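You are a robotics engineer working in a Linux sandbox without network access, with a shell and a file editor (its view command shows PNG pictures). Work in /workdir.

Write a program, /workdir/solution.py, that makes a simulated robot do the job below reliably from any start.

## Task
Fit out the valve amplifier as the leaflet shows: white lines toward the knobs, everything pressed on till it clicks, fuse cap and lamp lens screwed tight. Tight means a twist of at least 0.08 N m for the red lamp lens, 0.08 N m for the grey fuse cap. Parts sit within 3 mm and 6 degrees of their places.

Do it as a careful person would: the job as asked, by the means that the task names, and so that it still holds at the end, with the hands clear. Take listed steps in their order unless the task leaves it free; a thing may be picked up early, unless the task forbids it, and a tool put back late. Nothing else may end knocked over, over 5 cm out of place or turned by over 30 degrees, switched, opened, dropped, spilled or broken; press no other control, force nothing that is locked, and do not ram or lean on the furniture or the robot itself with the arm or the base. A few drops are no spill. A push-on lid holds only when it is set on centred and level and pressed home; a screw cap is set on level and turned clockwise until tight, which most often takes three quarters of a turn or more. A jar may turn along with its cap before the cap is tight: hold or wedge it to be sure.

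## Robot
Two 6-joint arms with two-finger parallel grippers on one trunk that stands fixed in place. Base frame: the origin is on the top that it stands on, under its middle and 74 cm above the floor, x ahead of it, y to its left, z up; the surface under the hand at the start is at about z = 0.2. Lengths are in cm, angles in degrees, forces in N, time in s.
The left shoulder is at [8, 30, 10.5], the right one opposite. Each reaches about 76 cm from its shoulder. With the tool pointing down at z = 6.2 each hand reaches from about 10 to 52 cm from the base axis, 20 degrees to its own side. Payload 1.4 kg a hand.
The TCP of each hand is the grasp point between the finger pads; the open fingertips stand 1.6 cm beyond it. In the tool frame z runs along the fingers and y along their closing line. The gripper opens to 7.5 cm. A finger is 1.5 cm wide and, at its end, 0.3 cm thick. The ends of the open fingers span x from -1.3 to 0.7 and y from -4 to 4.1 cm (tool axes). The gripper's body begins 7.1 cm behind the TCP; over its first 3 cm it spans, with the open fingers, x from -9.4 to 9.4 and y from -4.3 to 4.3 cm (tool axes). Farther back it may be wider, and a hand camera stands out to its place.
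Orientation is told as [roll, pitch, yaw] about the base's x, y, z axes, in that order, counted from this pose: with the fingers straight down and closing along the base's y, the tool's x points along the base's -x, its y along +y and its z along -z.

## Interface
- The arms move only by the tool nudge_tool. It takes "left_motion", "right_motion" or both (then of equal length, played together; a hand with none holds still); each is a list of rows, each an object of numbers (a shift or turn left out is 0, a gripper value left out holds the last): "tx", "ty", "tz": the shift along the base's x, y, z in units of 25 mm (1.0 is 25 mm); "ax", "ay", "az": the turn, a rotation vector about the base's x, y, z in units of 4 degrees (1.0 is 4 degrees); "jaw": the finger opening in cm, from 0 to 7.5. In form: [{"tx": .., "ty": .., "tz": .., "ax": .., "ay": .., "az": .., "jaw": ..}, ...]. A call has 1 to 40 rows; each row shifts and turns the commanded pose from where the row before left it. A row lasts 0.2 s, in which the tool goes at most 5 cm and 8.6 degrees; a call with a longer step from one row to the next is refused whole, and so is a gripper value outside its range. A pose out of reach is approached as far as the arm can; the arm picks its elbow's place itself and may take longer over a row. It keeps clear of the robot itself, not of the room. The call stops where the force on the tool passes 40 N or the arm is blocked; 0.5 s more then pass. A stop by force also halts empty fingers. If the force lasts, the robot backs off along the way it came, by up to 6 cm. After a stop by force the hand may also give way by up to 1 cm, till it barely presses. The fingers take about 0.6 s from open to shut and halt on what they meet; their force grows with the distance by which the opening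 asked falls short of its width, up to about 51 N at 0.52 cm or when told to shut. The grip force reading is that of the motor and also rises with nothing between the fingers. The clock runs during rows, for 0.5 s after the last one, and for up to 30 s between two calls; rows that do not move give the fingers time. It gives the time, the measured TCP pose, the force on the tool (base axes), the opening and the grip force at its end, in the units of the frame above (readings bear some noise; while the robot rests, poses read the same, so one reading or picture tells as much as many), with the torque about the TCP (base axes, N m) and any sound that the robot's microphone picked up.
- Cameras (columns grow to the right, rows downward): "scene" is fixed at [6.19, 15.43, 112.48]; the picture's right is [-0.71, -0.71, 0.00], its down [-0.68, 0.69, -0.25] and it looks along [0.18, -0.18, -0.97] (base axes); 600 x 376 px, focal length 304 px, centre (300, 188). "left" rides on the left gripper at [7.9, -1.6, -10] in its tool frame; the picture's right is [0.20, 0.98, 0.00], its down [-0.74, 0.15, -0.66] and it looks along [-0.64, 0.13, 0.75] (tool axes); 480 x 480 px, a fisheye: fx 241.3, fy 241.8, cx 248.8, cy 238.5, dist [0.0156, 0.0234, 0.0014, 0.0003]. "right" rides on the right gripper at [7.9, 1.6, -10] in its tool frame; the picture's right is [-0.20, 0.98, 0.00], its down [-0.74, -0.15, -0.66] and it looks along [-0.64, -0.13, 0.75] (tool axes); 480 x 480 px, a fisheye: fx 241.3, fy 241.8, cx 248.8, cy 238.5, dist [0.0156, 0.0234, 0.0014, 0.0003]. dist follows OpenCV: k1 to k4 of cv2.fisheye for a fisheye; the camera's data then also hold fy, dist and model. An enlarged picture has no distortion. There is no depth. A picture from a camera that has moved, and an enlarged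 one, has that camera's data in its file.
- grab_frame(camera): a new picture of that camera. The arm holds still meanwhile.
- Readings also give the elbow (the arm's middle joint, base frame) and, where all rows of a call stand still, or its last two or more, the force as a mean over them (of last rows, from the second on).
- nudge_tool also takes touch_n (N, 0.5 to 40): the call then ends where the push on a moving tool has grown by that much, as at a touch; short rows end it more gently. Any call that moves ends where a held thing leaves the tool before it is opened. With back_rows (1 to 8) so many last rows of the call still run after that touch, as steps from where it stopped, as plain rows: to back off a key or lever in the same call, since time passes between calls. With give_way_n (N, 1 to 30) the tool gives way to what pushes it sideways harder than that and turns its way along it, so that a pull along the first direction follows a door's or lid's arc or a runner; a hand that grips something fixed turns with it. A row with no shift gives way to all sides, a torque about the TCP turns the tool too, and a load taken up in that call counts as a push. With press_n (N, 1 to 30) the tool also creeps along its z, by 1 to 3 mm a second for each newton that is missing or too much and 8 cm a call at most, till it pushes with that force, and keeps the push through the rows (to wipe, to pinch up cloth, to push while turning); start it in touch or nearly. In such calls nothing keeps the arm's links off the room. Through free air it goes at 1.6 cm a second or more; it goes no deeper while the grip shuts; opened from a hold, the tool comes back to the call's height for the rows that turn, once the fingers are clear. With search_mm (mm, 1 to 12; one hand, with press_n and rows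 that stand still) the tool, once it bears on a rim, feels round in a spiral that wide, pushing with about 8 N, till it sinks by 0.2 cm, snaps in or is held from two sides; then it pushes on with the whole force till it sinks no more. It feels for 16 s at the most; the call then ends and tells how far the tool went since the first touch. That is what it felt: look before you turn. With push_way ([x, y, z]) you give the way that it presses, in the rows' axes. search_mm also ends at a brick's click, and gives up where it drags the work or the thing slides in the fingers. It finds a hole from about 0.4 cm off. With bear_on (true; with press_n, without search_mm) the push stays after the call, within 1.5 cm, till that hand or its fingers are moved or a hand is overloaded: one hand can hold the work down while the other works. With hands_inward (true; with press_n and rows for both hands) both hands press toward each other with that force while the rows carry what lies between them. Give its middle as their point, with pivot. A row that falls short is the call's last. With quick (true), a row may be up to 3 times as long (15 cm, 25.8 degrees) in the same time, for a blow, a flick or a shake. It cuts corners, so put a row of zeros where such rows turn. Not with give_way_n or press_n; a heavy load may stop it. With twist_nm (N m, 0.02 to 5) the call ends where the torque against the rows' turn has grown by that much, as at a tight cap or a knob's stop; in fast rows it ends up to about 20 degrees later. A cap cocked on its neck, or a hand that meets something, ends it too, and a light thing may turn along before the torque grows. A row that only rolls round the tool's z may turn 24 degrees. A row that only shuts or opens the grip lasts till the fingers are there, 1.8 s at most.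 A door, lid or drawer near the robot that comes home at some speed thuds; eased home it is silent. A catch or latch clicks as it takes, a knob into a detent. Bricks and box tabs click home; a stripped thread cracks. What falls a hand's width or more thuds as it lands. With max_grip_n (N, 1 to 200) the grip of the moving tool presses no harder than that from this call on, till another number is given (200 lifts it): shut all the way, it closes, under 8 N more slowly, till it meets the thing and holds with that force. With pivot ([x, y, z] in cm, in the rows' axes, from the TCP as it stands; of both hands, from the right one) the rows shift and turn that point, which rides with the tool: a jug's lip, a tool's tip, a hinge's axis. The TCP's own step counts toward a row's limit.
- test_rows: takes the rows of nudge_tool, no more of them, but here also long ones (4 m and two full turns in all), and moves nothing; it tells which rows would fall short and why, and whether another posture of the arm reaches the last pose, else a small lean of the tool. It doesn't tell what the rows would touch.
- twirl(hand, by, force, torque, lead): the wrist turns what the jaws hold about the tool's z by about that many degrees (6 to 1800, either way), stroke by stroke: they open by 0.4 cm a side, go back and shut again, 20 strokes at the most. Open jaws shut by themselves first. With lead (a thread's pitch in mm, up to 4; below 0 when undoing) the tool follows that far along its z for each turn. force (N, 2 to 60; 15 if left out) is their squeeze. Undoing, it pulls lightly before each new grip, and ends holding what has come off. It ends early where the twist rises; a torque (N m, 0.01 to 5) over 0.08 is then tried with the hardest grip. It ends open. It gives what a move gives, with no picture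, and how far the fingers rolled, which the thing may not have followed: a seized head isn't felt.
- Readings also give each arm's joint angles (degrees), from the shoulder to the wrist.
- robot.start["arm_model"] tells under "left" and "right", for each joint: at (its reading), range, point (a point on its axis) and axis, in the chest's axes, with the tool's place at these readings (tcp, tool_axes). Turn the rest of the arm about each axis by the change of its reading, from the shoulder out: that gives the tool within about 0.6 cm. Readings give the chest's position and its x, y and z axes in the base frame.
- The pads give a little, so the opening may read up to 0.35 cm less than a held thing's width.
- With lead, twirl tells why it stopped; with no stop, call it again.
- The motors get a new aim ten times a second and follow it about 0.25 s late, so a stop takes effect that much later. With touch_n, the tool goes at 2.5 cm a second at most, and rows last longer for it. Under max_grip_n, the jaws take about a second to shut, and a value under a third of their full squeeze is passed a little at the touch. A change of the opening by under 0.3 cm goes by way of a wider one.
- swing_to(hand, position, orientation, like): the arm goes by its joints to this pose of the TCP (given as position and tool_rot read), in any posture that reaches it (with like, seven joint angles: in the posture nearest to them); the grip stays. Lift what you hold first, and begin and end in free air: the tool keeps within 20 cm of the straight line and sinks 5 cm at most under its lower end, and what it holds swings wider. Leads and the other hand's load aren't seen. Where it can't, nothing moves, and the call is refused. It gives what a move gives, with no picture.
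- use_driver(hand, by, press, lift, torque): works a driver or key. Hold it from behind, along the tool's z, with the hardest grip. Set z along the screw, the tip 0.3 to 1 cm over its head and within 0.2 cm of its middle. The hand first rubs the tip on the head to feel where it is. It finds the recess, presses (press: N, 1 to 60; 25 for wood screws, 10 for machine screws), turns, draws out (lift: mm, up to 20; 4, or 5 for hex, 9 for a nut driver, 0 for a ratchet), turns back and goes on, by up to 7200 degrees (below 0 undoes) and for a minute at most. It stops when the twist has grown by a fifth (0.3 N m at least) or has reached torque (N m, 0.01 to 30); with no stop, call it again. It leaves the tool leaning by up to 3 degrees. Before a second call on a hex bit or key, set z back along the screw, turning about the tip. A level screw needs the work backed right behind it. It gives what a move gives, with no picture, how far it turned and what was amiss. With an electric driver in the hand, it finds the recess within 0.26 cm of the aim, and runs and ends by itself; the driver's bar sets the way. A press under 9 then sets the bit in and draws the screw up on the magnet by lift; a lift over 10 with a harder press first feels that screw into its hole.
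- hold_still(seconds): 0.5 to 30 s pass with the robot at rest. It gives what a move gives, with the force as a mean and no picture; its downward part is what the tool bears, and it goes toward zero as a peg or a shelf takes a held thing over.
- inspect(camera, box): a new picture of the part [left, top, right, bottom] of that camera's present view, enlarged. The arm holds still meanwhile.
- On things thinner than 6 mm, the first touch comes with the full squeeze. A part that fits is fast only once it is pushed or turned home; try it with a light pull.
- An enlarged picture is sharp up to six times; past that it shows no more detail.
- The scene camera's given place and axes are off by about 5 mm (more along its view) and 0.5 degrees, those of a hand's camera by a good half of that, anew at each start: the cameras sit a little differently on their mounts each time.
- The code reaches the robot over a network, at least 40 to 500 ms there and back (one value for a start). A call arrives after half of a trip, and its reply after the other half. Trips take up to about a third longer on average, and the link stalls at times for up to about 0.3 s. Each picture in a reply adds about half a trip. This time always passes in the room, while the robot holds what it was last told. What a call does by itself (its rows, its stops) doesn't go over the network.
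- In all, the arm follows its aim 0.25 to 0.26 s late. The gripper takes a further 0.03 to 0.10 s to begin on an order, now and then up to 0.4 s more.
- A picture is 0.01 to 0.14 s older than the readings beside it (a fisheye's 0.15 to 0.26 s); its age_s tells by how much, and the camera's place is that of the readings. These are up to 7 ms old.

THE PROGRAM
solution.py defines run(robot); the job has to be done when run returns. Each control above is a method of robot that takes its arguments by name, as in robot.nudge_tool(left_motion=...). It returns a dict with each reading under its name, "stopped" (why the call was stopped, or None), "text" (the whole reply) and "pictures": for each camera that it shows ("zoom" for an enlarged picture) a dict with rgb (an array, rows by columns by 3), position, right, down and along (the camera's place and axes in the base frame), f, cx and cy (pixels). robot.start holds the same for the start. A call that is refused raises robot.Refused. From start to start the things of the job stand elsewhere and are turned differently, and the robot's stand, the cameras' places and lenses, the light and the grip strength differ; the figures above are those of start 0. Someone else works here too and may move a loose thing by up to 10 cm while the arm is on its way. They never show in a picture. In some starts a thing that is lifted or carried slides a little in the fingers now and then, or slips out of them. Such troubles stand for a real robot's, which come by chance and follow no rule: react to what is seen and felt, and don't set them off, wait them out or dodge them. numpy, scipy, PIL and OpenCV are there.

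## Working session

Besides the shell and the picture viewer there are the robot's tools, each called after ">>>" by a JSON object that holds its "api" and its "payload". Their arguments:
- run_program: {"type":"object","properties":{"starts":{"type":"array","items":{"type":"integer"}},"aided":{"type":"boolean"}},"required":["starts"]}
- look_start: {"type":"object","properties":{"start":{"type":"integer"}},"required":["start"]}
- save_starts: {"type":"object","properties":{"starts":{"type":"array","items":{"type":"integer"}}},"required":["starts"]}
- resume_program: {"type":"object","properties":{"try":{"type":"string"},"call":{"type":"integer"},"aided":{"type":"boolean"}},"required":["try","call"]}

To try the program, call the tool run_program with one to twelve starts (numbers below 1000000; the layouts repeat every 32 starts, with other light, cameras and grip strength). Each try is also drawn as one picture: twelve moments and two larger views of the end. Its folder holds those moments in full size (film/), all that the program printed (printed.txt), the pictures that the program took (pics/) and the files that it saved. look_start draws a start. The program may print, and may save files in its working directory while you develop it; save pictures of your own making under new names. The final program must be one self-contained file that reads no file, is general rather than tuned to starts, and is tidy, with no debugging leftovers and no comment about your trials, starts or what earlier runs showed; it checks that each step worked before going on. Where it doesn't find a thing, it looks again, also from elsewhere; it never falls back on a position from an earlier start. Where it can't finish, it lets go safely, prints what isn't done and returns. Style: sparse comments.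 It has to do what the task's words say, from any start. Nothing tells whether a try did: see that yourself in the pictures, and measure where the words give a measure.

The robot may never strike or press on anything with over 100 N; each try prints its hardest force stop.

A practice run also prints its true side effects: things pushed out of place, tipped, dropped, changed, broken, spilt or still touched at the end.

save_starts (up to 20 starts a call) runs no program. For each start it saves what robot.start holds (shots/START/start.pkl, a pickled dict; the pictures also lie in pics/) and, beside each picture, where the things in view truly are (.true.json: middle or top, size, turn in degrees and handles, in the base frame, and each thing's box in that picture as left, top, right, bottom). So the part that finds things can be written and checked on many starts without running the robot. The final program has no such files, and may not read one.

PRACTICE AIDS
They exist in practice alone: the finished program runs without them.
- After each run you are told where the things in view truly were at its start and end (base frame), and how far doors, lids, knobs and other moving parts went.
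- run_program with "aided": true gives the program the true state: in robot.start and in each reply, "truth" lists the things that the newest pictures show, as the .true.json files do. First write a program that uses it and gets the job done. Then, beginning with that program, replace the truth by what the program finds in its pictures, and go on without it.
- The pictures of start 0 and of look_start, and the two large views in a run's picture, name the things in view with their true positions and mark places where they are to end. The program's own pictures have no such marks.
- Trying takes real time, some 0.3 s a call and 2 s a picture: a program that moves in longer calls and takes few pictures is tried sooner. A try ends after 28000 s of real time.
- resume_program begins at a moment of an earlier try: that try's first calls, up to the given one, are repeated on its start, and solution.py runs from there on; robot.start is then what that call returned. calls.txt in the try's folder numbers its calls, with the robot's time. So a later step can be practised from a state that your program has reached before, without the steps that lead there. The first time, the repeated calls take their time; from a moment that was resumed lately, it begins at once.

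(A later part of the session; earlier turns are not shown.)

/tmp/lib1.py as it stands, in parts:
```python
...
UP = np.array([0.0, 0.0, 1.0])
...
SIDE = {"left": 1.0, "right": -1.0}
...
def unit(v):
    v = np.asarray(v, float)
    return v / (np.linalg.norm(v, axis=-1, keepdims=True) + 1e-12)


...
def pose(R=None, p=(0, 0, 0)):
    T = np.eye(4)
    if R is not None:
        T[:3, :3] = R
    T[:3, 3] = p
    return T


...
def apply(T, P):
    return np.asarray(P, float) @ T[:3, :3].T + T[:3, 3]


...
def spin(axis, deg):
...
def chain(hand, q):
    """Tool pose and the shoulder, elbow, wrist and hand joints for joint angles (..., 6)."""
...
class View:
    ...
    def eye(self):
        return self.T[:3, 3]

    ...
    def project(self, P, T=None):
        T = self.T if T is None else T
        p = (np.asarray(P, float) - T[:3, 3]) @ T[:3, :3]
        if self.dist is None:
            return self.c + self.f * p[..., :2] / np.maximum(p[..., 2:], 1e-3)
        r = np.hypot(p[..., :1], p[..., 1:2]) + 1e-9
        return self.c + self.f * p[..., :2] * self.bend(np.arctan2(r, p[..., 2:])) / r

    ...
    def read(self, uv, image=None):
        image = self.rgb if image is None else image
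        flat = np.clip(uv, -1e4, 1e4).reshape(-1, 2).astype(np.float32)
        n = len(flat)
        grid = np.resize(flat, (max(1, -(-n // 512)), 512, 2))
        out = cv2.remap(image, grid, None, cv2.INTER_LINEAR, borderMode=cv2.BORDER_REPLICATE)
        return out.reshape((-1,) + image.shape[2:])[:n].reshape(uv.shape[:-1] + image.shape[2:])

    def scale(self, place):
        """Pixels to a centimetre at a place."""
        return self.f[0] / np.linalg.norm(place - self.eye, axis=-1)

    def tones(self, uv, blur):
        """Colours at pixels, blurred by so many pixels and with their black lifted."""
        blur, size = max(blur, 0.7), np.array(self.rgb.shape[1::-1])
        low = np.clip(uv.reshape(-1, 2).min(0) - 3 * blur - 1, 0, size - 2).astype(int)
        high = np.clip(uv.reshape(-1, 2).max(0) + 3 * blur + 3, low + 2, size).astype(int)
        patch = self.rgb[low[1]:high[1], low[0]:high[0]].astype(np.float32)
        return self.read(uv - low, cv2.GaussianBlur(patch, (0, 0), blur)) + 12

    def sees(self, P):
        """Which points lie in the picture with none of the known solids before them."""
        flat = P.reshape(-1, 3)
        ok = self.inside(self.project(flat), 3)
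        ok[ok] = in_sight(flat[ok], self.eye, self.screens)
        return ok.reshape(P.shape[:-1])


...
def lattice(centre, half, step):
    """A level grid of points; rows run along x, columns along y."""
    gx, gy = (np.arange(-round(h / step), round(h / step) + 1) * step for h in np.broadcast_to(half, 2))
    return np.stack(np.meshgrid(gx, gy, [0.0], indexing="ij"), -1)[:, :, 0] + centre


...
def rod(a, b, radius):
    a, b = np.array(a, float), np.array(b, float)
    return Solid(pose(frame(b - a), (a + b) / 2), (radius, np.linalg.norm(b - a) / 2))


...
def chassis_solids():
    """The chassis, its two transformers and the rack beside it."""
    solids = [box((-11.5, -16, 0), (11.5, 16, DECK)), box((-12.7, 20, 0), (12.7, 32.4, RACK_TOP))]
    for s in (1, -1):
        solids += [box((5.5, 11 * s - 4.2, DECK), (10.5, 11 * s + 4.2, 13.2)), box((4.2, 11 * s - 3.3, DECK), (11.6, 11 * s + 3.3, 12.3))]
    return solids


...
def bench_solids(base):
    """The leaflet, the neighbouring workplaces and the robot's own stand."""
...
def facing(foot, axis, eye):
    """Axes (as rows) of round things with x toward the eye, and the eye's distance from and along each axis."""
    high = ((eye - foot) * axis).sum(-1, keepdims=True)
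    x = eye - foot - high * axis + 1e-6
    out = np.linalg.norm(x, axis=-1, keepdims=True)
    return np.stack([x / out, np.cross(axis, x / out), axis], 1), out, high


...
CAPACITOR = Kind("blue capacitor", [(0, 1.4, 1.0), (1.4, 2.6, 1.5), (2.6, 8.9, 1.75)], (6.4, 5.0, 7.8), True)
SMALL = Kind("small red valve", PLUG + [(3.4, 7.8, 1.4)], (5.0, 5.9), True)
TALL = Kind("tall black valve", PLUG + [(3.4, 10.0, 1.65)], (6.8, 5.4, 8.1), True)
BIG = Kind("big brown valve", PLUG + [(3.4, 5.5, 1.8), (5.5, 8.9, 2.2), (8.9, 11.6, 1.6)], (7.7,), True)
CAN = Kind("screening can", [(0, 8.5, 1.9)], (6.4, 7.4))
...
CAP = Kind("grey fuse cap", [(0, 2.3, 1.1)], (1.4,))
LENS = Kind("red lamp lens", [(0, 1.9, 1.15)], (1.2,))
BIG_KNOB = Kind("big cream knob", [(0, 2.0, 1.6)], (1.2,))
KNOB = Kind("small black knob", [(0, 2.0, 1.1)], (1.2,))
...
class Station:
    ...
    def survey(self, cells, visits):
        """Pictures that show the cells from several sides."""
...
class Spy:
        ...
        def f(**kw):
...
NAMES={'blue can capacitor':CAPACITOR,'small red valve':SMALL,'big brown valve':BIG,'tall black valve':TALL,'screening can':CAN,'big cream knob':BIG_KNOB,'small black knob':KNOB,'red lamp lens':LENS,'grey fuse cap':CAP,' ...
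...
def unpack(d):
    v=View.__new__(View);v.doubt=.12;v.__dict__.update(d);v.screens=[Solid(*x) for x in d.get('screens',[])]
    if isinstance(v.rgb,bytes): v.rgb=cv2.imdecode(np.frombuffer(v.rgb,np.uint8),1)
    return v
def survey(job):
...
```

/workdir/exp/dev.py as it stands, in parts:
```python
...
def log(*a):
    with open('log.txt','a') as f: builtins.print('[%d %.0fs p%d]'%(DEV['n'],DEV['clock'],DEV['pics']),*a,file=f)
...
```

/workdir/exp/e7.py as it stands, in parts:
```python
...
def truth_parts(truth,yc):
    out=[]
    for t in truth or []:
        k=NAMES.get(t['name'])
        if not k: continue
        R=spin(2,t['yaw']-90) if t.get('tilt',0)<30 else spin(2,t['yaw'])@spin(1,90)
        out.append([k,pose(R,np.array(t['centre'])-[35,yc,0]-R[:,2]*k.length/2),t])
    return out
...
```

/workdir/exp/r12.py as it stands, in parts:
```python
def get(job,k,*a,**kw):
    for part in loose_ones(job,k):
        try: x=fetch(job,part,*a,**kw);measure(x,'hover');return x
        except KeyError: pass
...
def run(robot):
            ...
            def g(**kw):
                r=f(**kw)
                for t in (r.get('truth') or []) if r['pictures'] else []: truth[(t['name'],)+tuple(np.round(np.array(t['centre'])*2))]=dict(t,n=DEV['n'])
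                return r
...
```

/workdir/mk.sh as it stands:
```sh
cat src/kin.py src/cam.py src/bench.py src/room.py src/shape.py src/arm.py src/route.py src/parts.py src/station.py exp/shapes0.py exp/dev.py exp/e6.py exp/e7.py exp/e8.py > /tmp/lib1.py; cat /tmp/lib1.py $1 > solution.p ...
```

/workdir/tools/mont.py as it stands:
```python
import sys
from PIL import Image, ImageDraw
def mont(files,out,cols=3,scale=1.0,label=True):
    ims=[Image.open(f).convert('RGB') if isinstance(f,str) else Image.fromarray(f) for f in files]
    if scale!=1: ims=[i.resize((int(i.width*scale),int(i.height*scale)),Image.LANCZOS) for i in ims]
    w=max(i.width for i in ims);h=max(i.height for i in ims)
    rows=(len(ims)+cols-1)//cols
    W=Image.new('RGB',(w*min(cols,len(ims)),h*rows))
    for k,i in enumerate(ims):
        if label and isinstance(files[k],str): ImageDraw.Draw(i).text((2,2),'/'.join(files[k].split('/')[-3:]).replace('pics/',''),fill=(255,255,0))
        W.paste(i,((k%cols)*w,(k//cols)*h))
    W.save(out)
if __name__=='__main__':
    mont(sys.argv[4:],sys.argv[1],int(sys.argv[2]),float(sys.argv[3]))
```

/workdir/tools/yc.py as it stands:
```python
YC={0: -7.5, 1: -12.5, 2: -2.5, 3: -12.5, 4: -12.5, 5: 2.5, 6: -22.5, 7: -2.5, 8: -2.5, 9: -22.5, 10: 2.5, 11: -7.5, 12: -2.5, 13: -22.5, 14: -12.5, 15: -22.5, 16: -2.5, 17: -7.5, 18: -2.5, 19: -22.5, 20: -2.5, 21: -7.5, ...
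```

View /workdir/runs/019_start12/film.png

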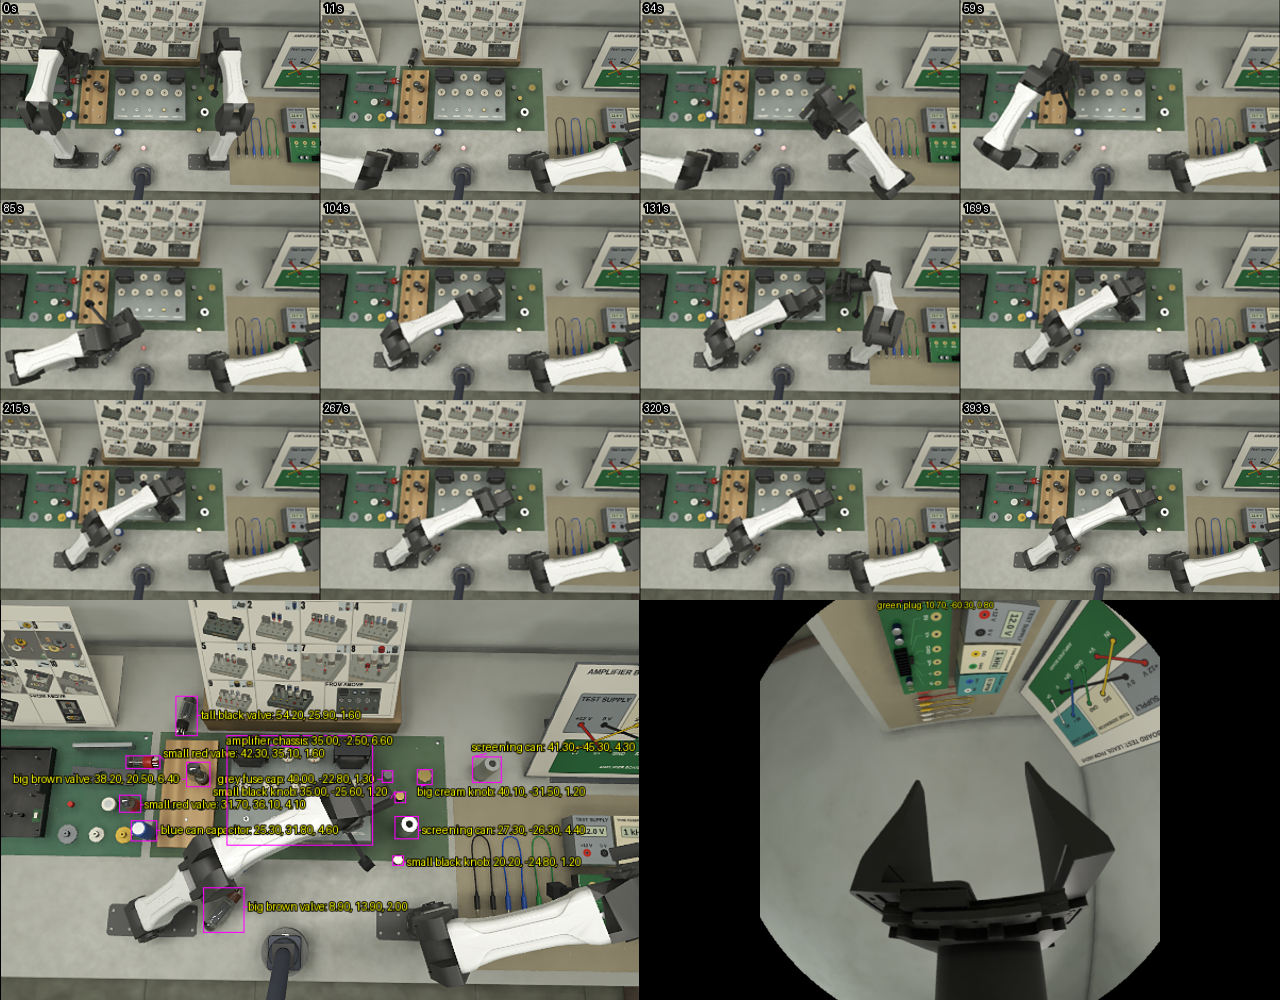

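```bash
cd /workdir && cat > tools/sv.py <<'E'
import sys,glob;sys.path[:0]=['/tmp','tools']
from lib1 import *
from mont import mont
from yc import YC
def tpose(t,yc):
    k=NAMES[t['name']];tilt=t.get('tilt') or 0
    R=spin(2,t['yaw']-90) if tilt<30 else spin(2,t['yaw'])@spin(1,tilt)
    return k,pose(R,np.array(t['centre'])-[35,yc,0]-R[:,2]*k.length/2),tilt
def load(run):
    d=pickle.load(open(run+'/data.pkl','rb'));n=int(run.split('start')[1]);yc=YC[n%32]
    return [unpack(v) for v in d['views']],[tpose(t,yc) for t in d['truth'] if t['name'] in NAMES],d
E
cat > /tmp/a.py <<'E'
import sys;sys.path[:0]=['tools']
from sv import *
V,P,d=load('runs/019_start33')
print([(round(v.f[0]),v.eye.round()) for v in V])
for k,T,t in P: print(k.name,T[:3,3],T[:3,2],t,sum(v.sees(apply(T,[[0,0,k.length/2]]))[0] for v in V))
mont([v.rgb for v in V],'/tmp/a.png',5,.55)
E
rm -f /tmp/a.png; python3 /tmp/a.py
```

```text
[(1828, array([-48.,  21., 141.])), (1643, array([-48.,  21., 141.])), (1810, array([-48.,  21., 141.])), (1677, array([-48.,  21., 141.])), (1948, array([-48.,  21., 141.])), (1762, array([-48.,  21., 141.])), (1731, array([-48.,  21., 141.])), (293, array([-25., -37.,  32.])), (270, array([-27., -13.,  27.])), (311, array([-27., -13.,  27.])), (269, array([-23., -22.,  26.])), (190, array([-16.,  11.,  32.])), (235, array([-16.,  11.,  32.])), (192, array([ 11., -28.,  32.])), (205, array([ 7., 40., 32.])), (202, array([-23., -38.,  29.])), (233, array([-21.,  20.,  42.])), (343, array([-21.,  20.,  42.]))]
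blue capacitor [ 6.64 35.21  0.89] [ 0.91 -0.05  0.41] 66 4
blue capacitor [25.62 23.    1.7 ] [-0.59  0.81  0.  ] 90 2
small red valve [-0.46 33.3   0.83] [0.86 0.23 0.45] 63 3
small red valve [-18.6   4.2   0. ] [0. 0. 1.] 0 5
screening can [ -1.4  -21.7    0.15] [0. 0. 1.] 0 3
screening can [ 17.8  -39.2    0.05] [0. 0. 1.] 0 3
big brown valve [22.67 31.5   1.39] [-0.99 -0.02  0.1 ] 84 4
big brown valve [ 3.2 23.   0.6] [0. 0. 1.] 0 4
tall black valve [-12.2   32.35   1.8 ] [0.14 0.99 0.  ] 90 4
grey fuse cap [ 14.9  -28.6    0.15] [0. 0. 1.] 0 4
red lamp lens [-11.   -31.     0.15] [0. 0. 1.] 0 4
big cream knob [ -0.2 -39.3   0.2] [0. 0. 1.] 0 4
small black knob [ -7.  -25.3   0.2] [0. 0. 1.] 0 5
small black knob [  9.6 -28.7   0.2] [0. 0. 1.] 0 4
fuse [-9.6 23.   0.2] [0. 0. 1.] 0 0
```

View /tmp/a.png

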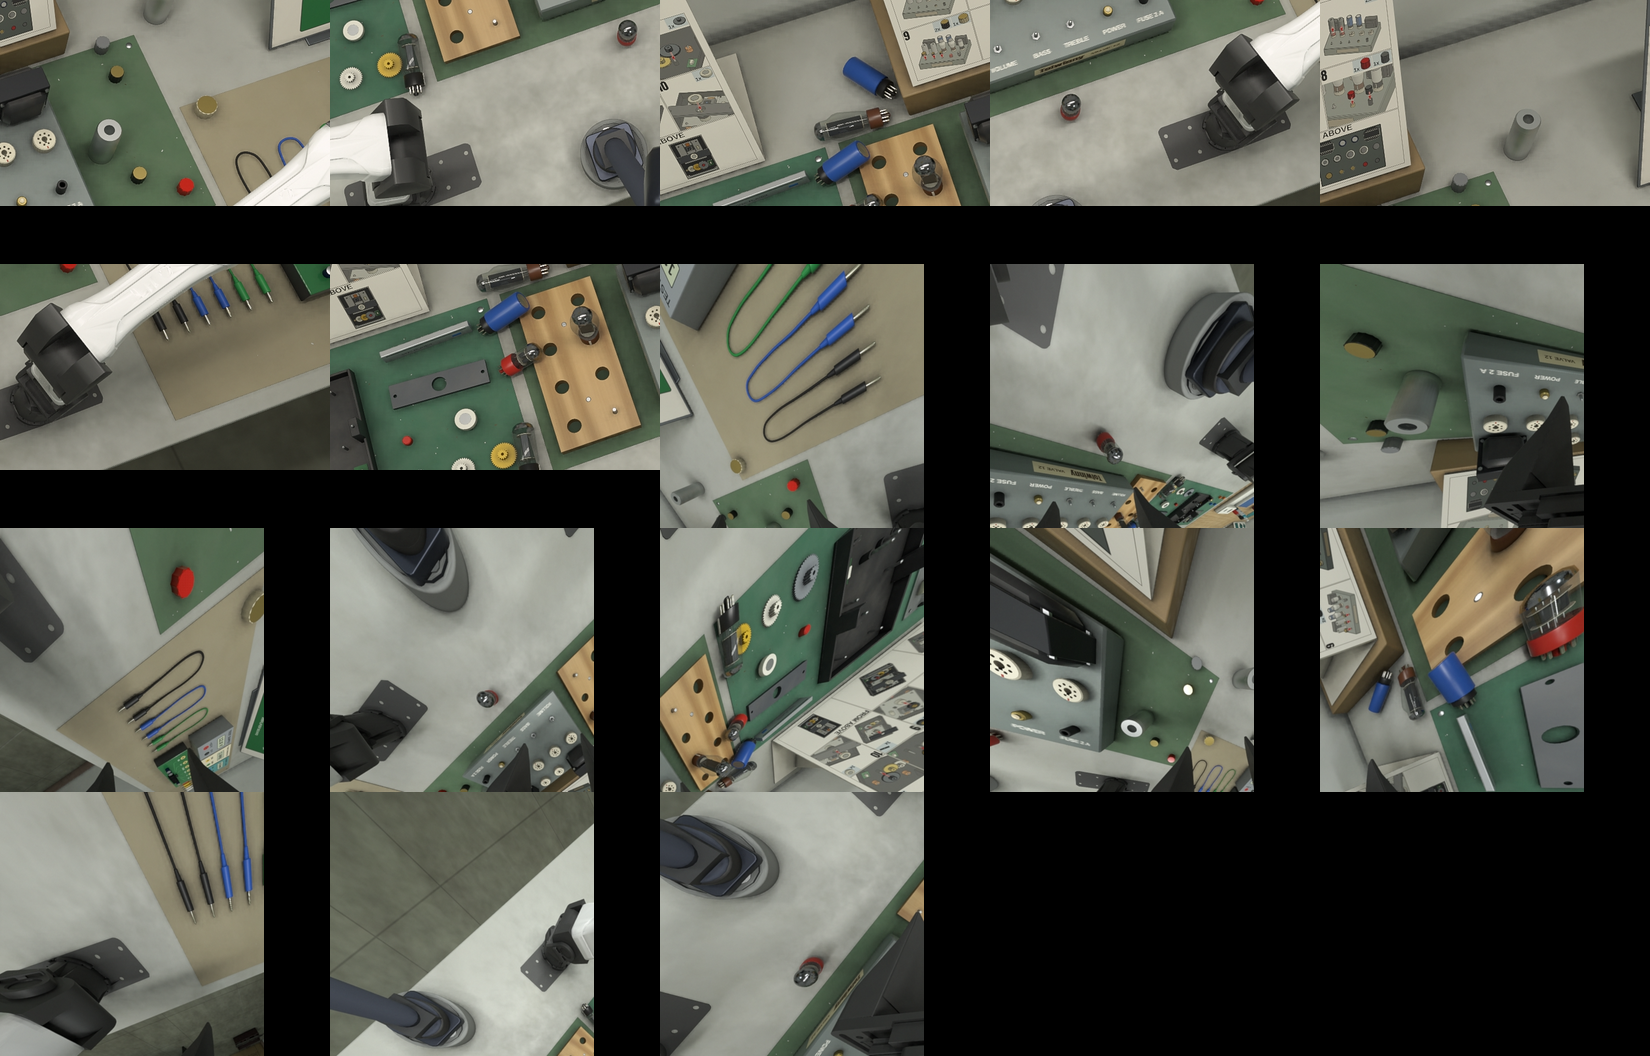

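```bash
cd /workdir && cat >> tools/sv.py <<'E'
def load_old(run):
    d=pickle.load(open(run+'/data2.pkl','rb'));yc=d['yc'];V=[]
    for s in d['survey']:
        v=unpack(s[1]);v.screens=chassis_solids()+bench_solids(pose(p=(-35,-yc,0)));v.doubt=.3 if s[0]=='scene' else .12
        for h in SIDE:
            J=chain(h,s[2][h])[1]-[35,yc,0];v.screens+=[rod(a,b,5) for a,b in zip(J[:2],J[1:])]
        V.append(v)
    return V,[tpose(t,yc) for t in d['truth'] if t['name'] in NAMES],d
def all_sets():
    for r in sorted(glob.glob('runs/015_*/data2.pkl')): yield (r[5:-10],)+load_old(r[:-10])
    for r in ['runs/019_start%d'%n for n in (32,33,34,35)]: yield (r[5:],)+load(r)
    for r in sorted(glob.glob('runs/*/survey.pkl')): yield (r[5:-11],)+load(r[:-11],'survey')
E
sed -i "s#def load(run):#def load(run,f='data'):#; s#open(run+'/data.pkl','rb'));n=#open(run+'/'+f+'.pkl','rb'));n=#" tools/sv.py
cat > /tmp/a.py <<'E'
import sys;sys.path[:0]=['tools']
from sv import *
from collections import defaultdict
D=defaultdict(list);ims=defaultdict(list)
PAT={CAPACITOR:[('black',2,1.5,0),('blue',4,1.75,0),('blue',7,1.75,0),('top',8.9,.7,1),('rim',8.9,1.55,1)],
SMALL:[('red',2.4,1.5,0),('plate',5,1.1,0),('dome',7.55,.8,.8)],TALL:[('black',2.4,1.5,0),('plate',6,1.1,0),('dome',9.75,.9,.8)],BIG:[('brown',2.4,1.5,0),('plate',7,1.1,0),('dome',11.35,.9,.8)],
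CAN:[('side',4,1.9,0),('top',8.5,1.25,1),('hole',8.5,.3,1)],CAP:[('side',1.1,1.1,0),('top',2.3,.6,1)],LENS:[('side',1,1.1,0),('top',1.9,.6,1)],BIG_KNOB:[('side',1,1.6,0),('top',2,.9,1)],KNOB:[('side',1,1.1,0),('top',2,.55,1)]}
for name,V,P,d in all_sets():
    for k,T,t in P:
        for v in V:
            c=apply(T,(0,0,k.length/2))
            if k.length<3 and v.sees(c[None])[0]:
                R=facing(c[None],UP[None],v.eye)[0][0];e=unit(v.eye-c);g=lattice(0,2,.06);ims[k.name].append(v.read(v.project(c+g[...,1:2]*R[1]-g[...,:1]*np.cross(e,R[1]))))
            R,out,high=[a[0] for a in facing(T[None,:3,3],T[None,:3,2],v.eye)]
            for m,s,r,nz in PAT.get(k,[]):
                a=np.radians([-40,0,40] if nz==0 else [0,120,240]);p=np.c_[r*np.cos(a),r*np.sin(a),s+0*a];h=math.sqrt(1-nz*nz);n=np.c_[h*np.cos(a),h*np.sin(a),nz+0*a]
                Q=T[:3,3]+p@R;ok=(((n@R)*unit(v.eye-Q)).sum(1)>.4)&v.sees(Q)
                if ok.any():
                    c=np.log(v.tones(v.project(Q[ok]),.15*v.scale(Q[0])));D[k.name,m]+=list(np.c_[c[:,0]-c[:,1],c[:,2]-c[:,1],c.mean(1)])
for k,x in sorted(D.items()): print(k,len(x),*[np.percentile(np.array(x)[:,i],[10,50,90]) for i in range(3)])
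mont([x for k in ims for x in (ims[k]+[np.zeros_like(ims[k][0])]*40)[:40]],'/tmp/a.png',20)
E
rm -f /tmp/a.png; python3 /tmp/a.py
```

```text
('big brown valve', 'brown') 136 [-0.19  0.    0.34] [-0.35 -0.11 -0.05] [3.89 4.85 5.14]
('big brown valve', 'dome') 59 [-0.04  0.    0.03] [-0.13 -0.08 -0.01] [4.41 4.62 5.14]
('big brown valve', 'plate') 131 [-0.09 -0.02  0.02] [-0.16 -0.08 -0.02] [4.01 4.29 4.91]
('big cream knob', 'side') 41 [-0.02  0.04  0.08] [-0.26 -0.22 -0.19] [4.34 4.66 4.84]
('big cream knob', 'top') 85 [0.04 0.11 0.13] [-0.54 -0.5  -0.2 ] [4.54 4.75 5.3 ]
('blue capacitor', 'black') 124 [-0.24 -0.02  0.14] [-0.19 -0.07  0.22] [3.48 4.16 5.07]
('blue capacitor', 'blue') 221 [-0.44 -0.28  0.  ] [-0.12  0.37  0.52] [3.99 4.33 4.96]
('blue capacitor', 'rim') 74 [-0.31 -0.16 -0.01] [-0.04  0.22  0.41] [4.54 4.73 4.97]
('blue capacitor', 'top') 76 [-0.04 -0.01  0.01] [-0.06 -0.04 -0.02] [5.02 5.23 5.56]
('grey fuse cap', 'side') 33 [-0.08 -0.06  0.01] [-0.12 -0.08 -0.04] [3.99 4.13 4.63]
('grey fuse cap', 'top') 79 [-0.03 -0.01  0.01] [-0.07 -0.04 -0.02] [4.64 4.85 5.08]
('red lamp lens', 'side') 24 [0.5  0.83 1.02] [-0.32 -0.27 -0.13] [3.43 3.84 4.24]
('red lamp lens', 'top') 50 [0.13 1.13 1.34] [-0.25 -0.18 -0.04] [3.97 4.4  5.23]
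('screening can', 'hole') 128 [-0.06 -0.04  0.01] [-0.11 -0.07 -0.04] [3.88 4.21 4.7 ]
('screening can', 'side') 68 [-0.11 -0.05 -0.  ] [-0.18 -0.11 -0.07] [4.25 4.49 4.78]
('screening can', 'top') 133 [-0.03 -0.01  0.01] [-0.07 -0.05 -0.02] [4.84 5.13 5.53]
('small black knob', 'side') 64 [-0.19 -0.13  0.  ] [-0.24 -0.17 -0.08] [3.19 3.49 4.07]
('small black knob', 'top') 131 [-0.    0.1   0.12] [-0.53 -0.49 -0.19] [4.54 4.72 5.44]
('small red valve', 'dome') 112 [-0.04 -0.02  0.01] [-0.1  -0.05 -0.02] [4.29 4.55 4.96]
('small red valve', 'plate') 79 [-0.04  0.01  0.08] [-0.15 -0.12 -0.08] [3.96 4.21 4.44]
('small red valve', 'red') 73 [-0.07  0.79  0.96] [-0.28 -0.16 -0.11] [3.76 4.02 4.31]
('tall black valve', 'black') 48 [-0.07  0.07  0.16] [-0.3  -0.21 -0.08] [3.51 3.99 4.92]
('tall black valve', 'dome') 29 [-0.03 -0.01  0.15] [-0.41 -0.06 -0.02] [4.5  4.84 5.09]
('tall black valve', 'plate') 47 [-0.07 -0.02  0.05] [-0.19 -0.14 -0.08] [3.8 4.2 4.6]
```

View /tmp/a.png

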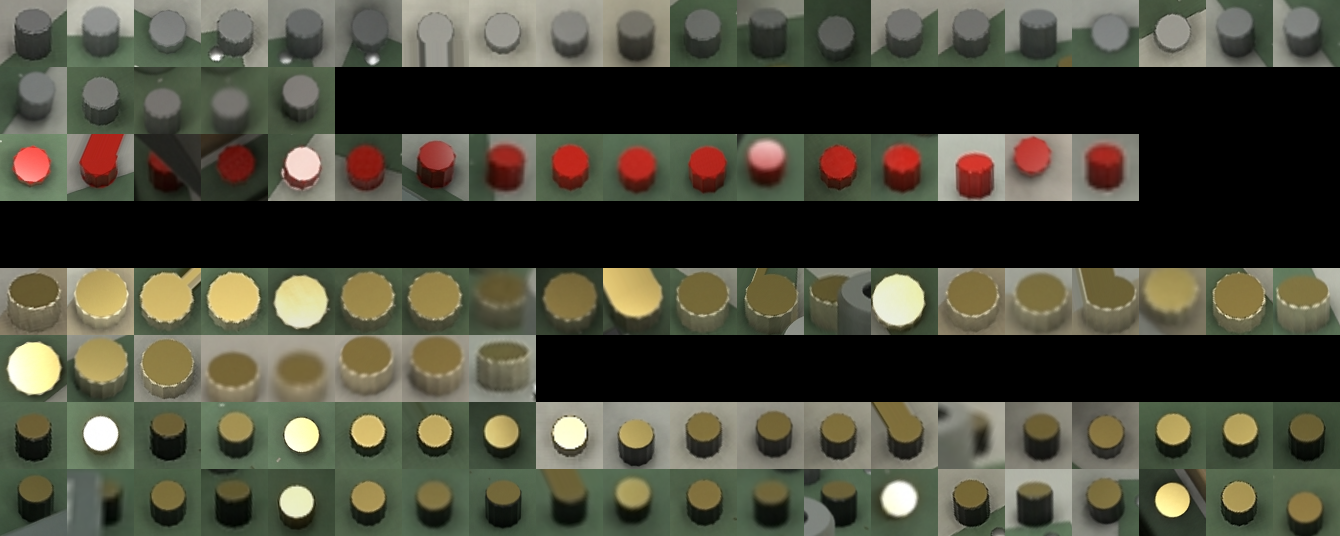

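```bash
cd /workdir && sed -i "s/else spin(2,t\['yaw'\])@spin(1,tilt)/else spin(2,t['yaw']-90)@spin(1,tilt)/" tools/sv.py && sed -i "s/else spin(2,t\['yaw'\])@spin(1,90)/else spin(2,t['yaw']-90)@spin(1,t['tilt'])/" exp/e7.py && sh mk.sh exp/r12.py && python3 - <<'E'
s=open('/tmp/a.py').read()
s=s.replace("if k.length<3 and","if k.length>7 and").replace("g=lattice(0,2,.06)","g=lattice(0,(6.5,3),.1);y=unit(np.cross(T[:3,2],e))").replace("g[...,1:2]*R[1]-g[...,:1]*np.cross(e,R[1])","g[...,1:2]*y-g[...,:1]*np.cross(e,y)").replace("*40)[:40]],'/tmp/a.png',20","*25)[:25]],'/tmp/a.png',25")
s=s.replace("sorted(D.items()): print","sorted(D.items()):\n    if 'valve' in k[0] or 'capac' in k[0]: print")
open('/tmp/a.py','w').write(s)
E
rm -f /tmp/a.png; python3 /tmp/a.py
```

```text
('big brown valve', 'brown') 138 [-0.02  0.31  0.39] [-0.36 -0.23 -0.08] [3.78 4.17 4.66]
('big brown valve', 'dome') 50 [-0.04  0.    0.03] [-0.12 -0.08 -0.03] [4.17 4.51 4.84]
('big brown valve', 'plate') 137 [-0.05 -0.02  0.02] [-0.16 -0.05 -0.01] [4.   4.31 4.74]
('blue capacitor', 'black') 117 [-0.32 -0.04  0.16] [-0.17 -0.03  0.43] [3.45 3.94 4.59]
('blue capacitor', 'blue') 228 [-0.44 -0.34 -0.02] [0.02 0.45 0.53] [3.94 4.28 4.69]
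('blue capacitor', 'rim') 84 [-0.32 -0.15  0.  ] [-0.08  0.2   0.42] [4.42 4.7  4.96]
('blue capacitor', 'top') 88 [-0.05 -0.01  0.01] [-0.11 -0.04 -0.  ] [4.41 5.15 5.55]
('small red valve', 'dome') 113 [-0.04 -0.02  0.02] [-0.11 -0.05 -0.02] [4.29 4.52 4.95]
('small red valve', 'plate') 78 [-0.04  0.    0.03] [-0.15 -0.12 -0.05] [3.95 4.21 4.42]
('small red valve', 'red') 75 [0.42 0.85 1.06] [-0.28 -0.16 -0.11] [3.8  4.05 4.4 ]
('tall black valve', 'black') 54 [-0.02  0.05  0.16] [-0.3  -0.14 -0.03] [3.51 3.82 4.43]
('tall black valve', 'dome') 26 [-0.03 -0.01  0.01] [-0.09 -0.06 -0.02] [4.42 4.68 5.02]
('tall black valve', 'plate') 46 [-0.04 -0.02  0.04] [-0.16 -0.11 -0.03] [3.8  4.11 4.64]
```

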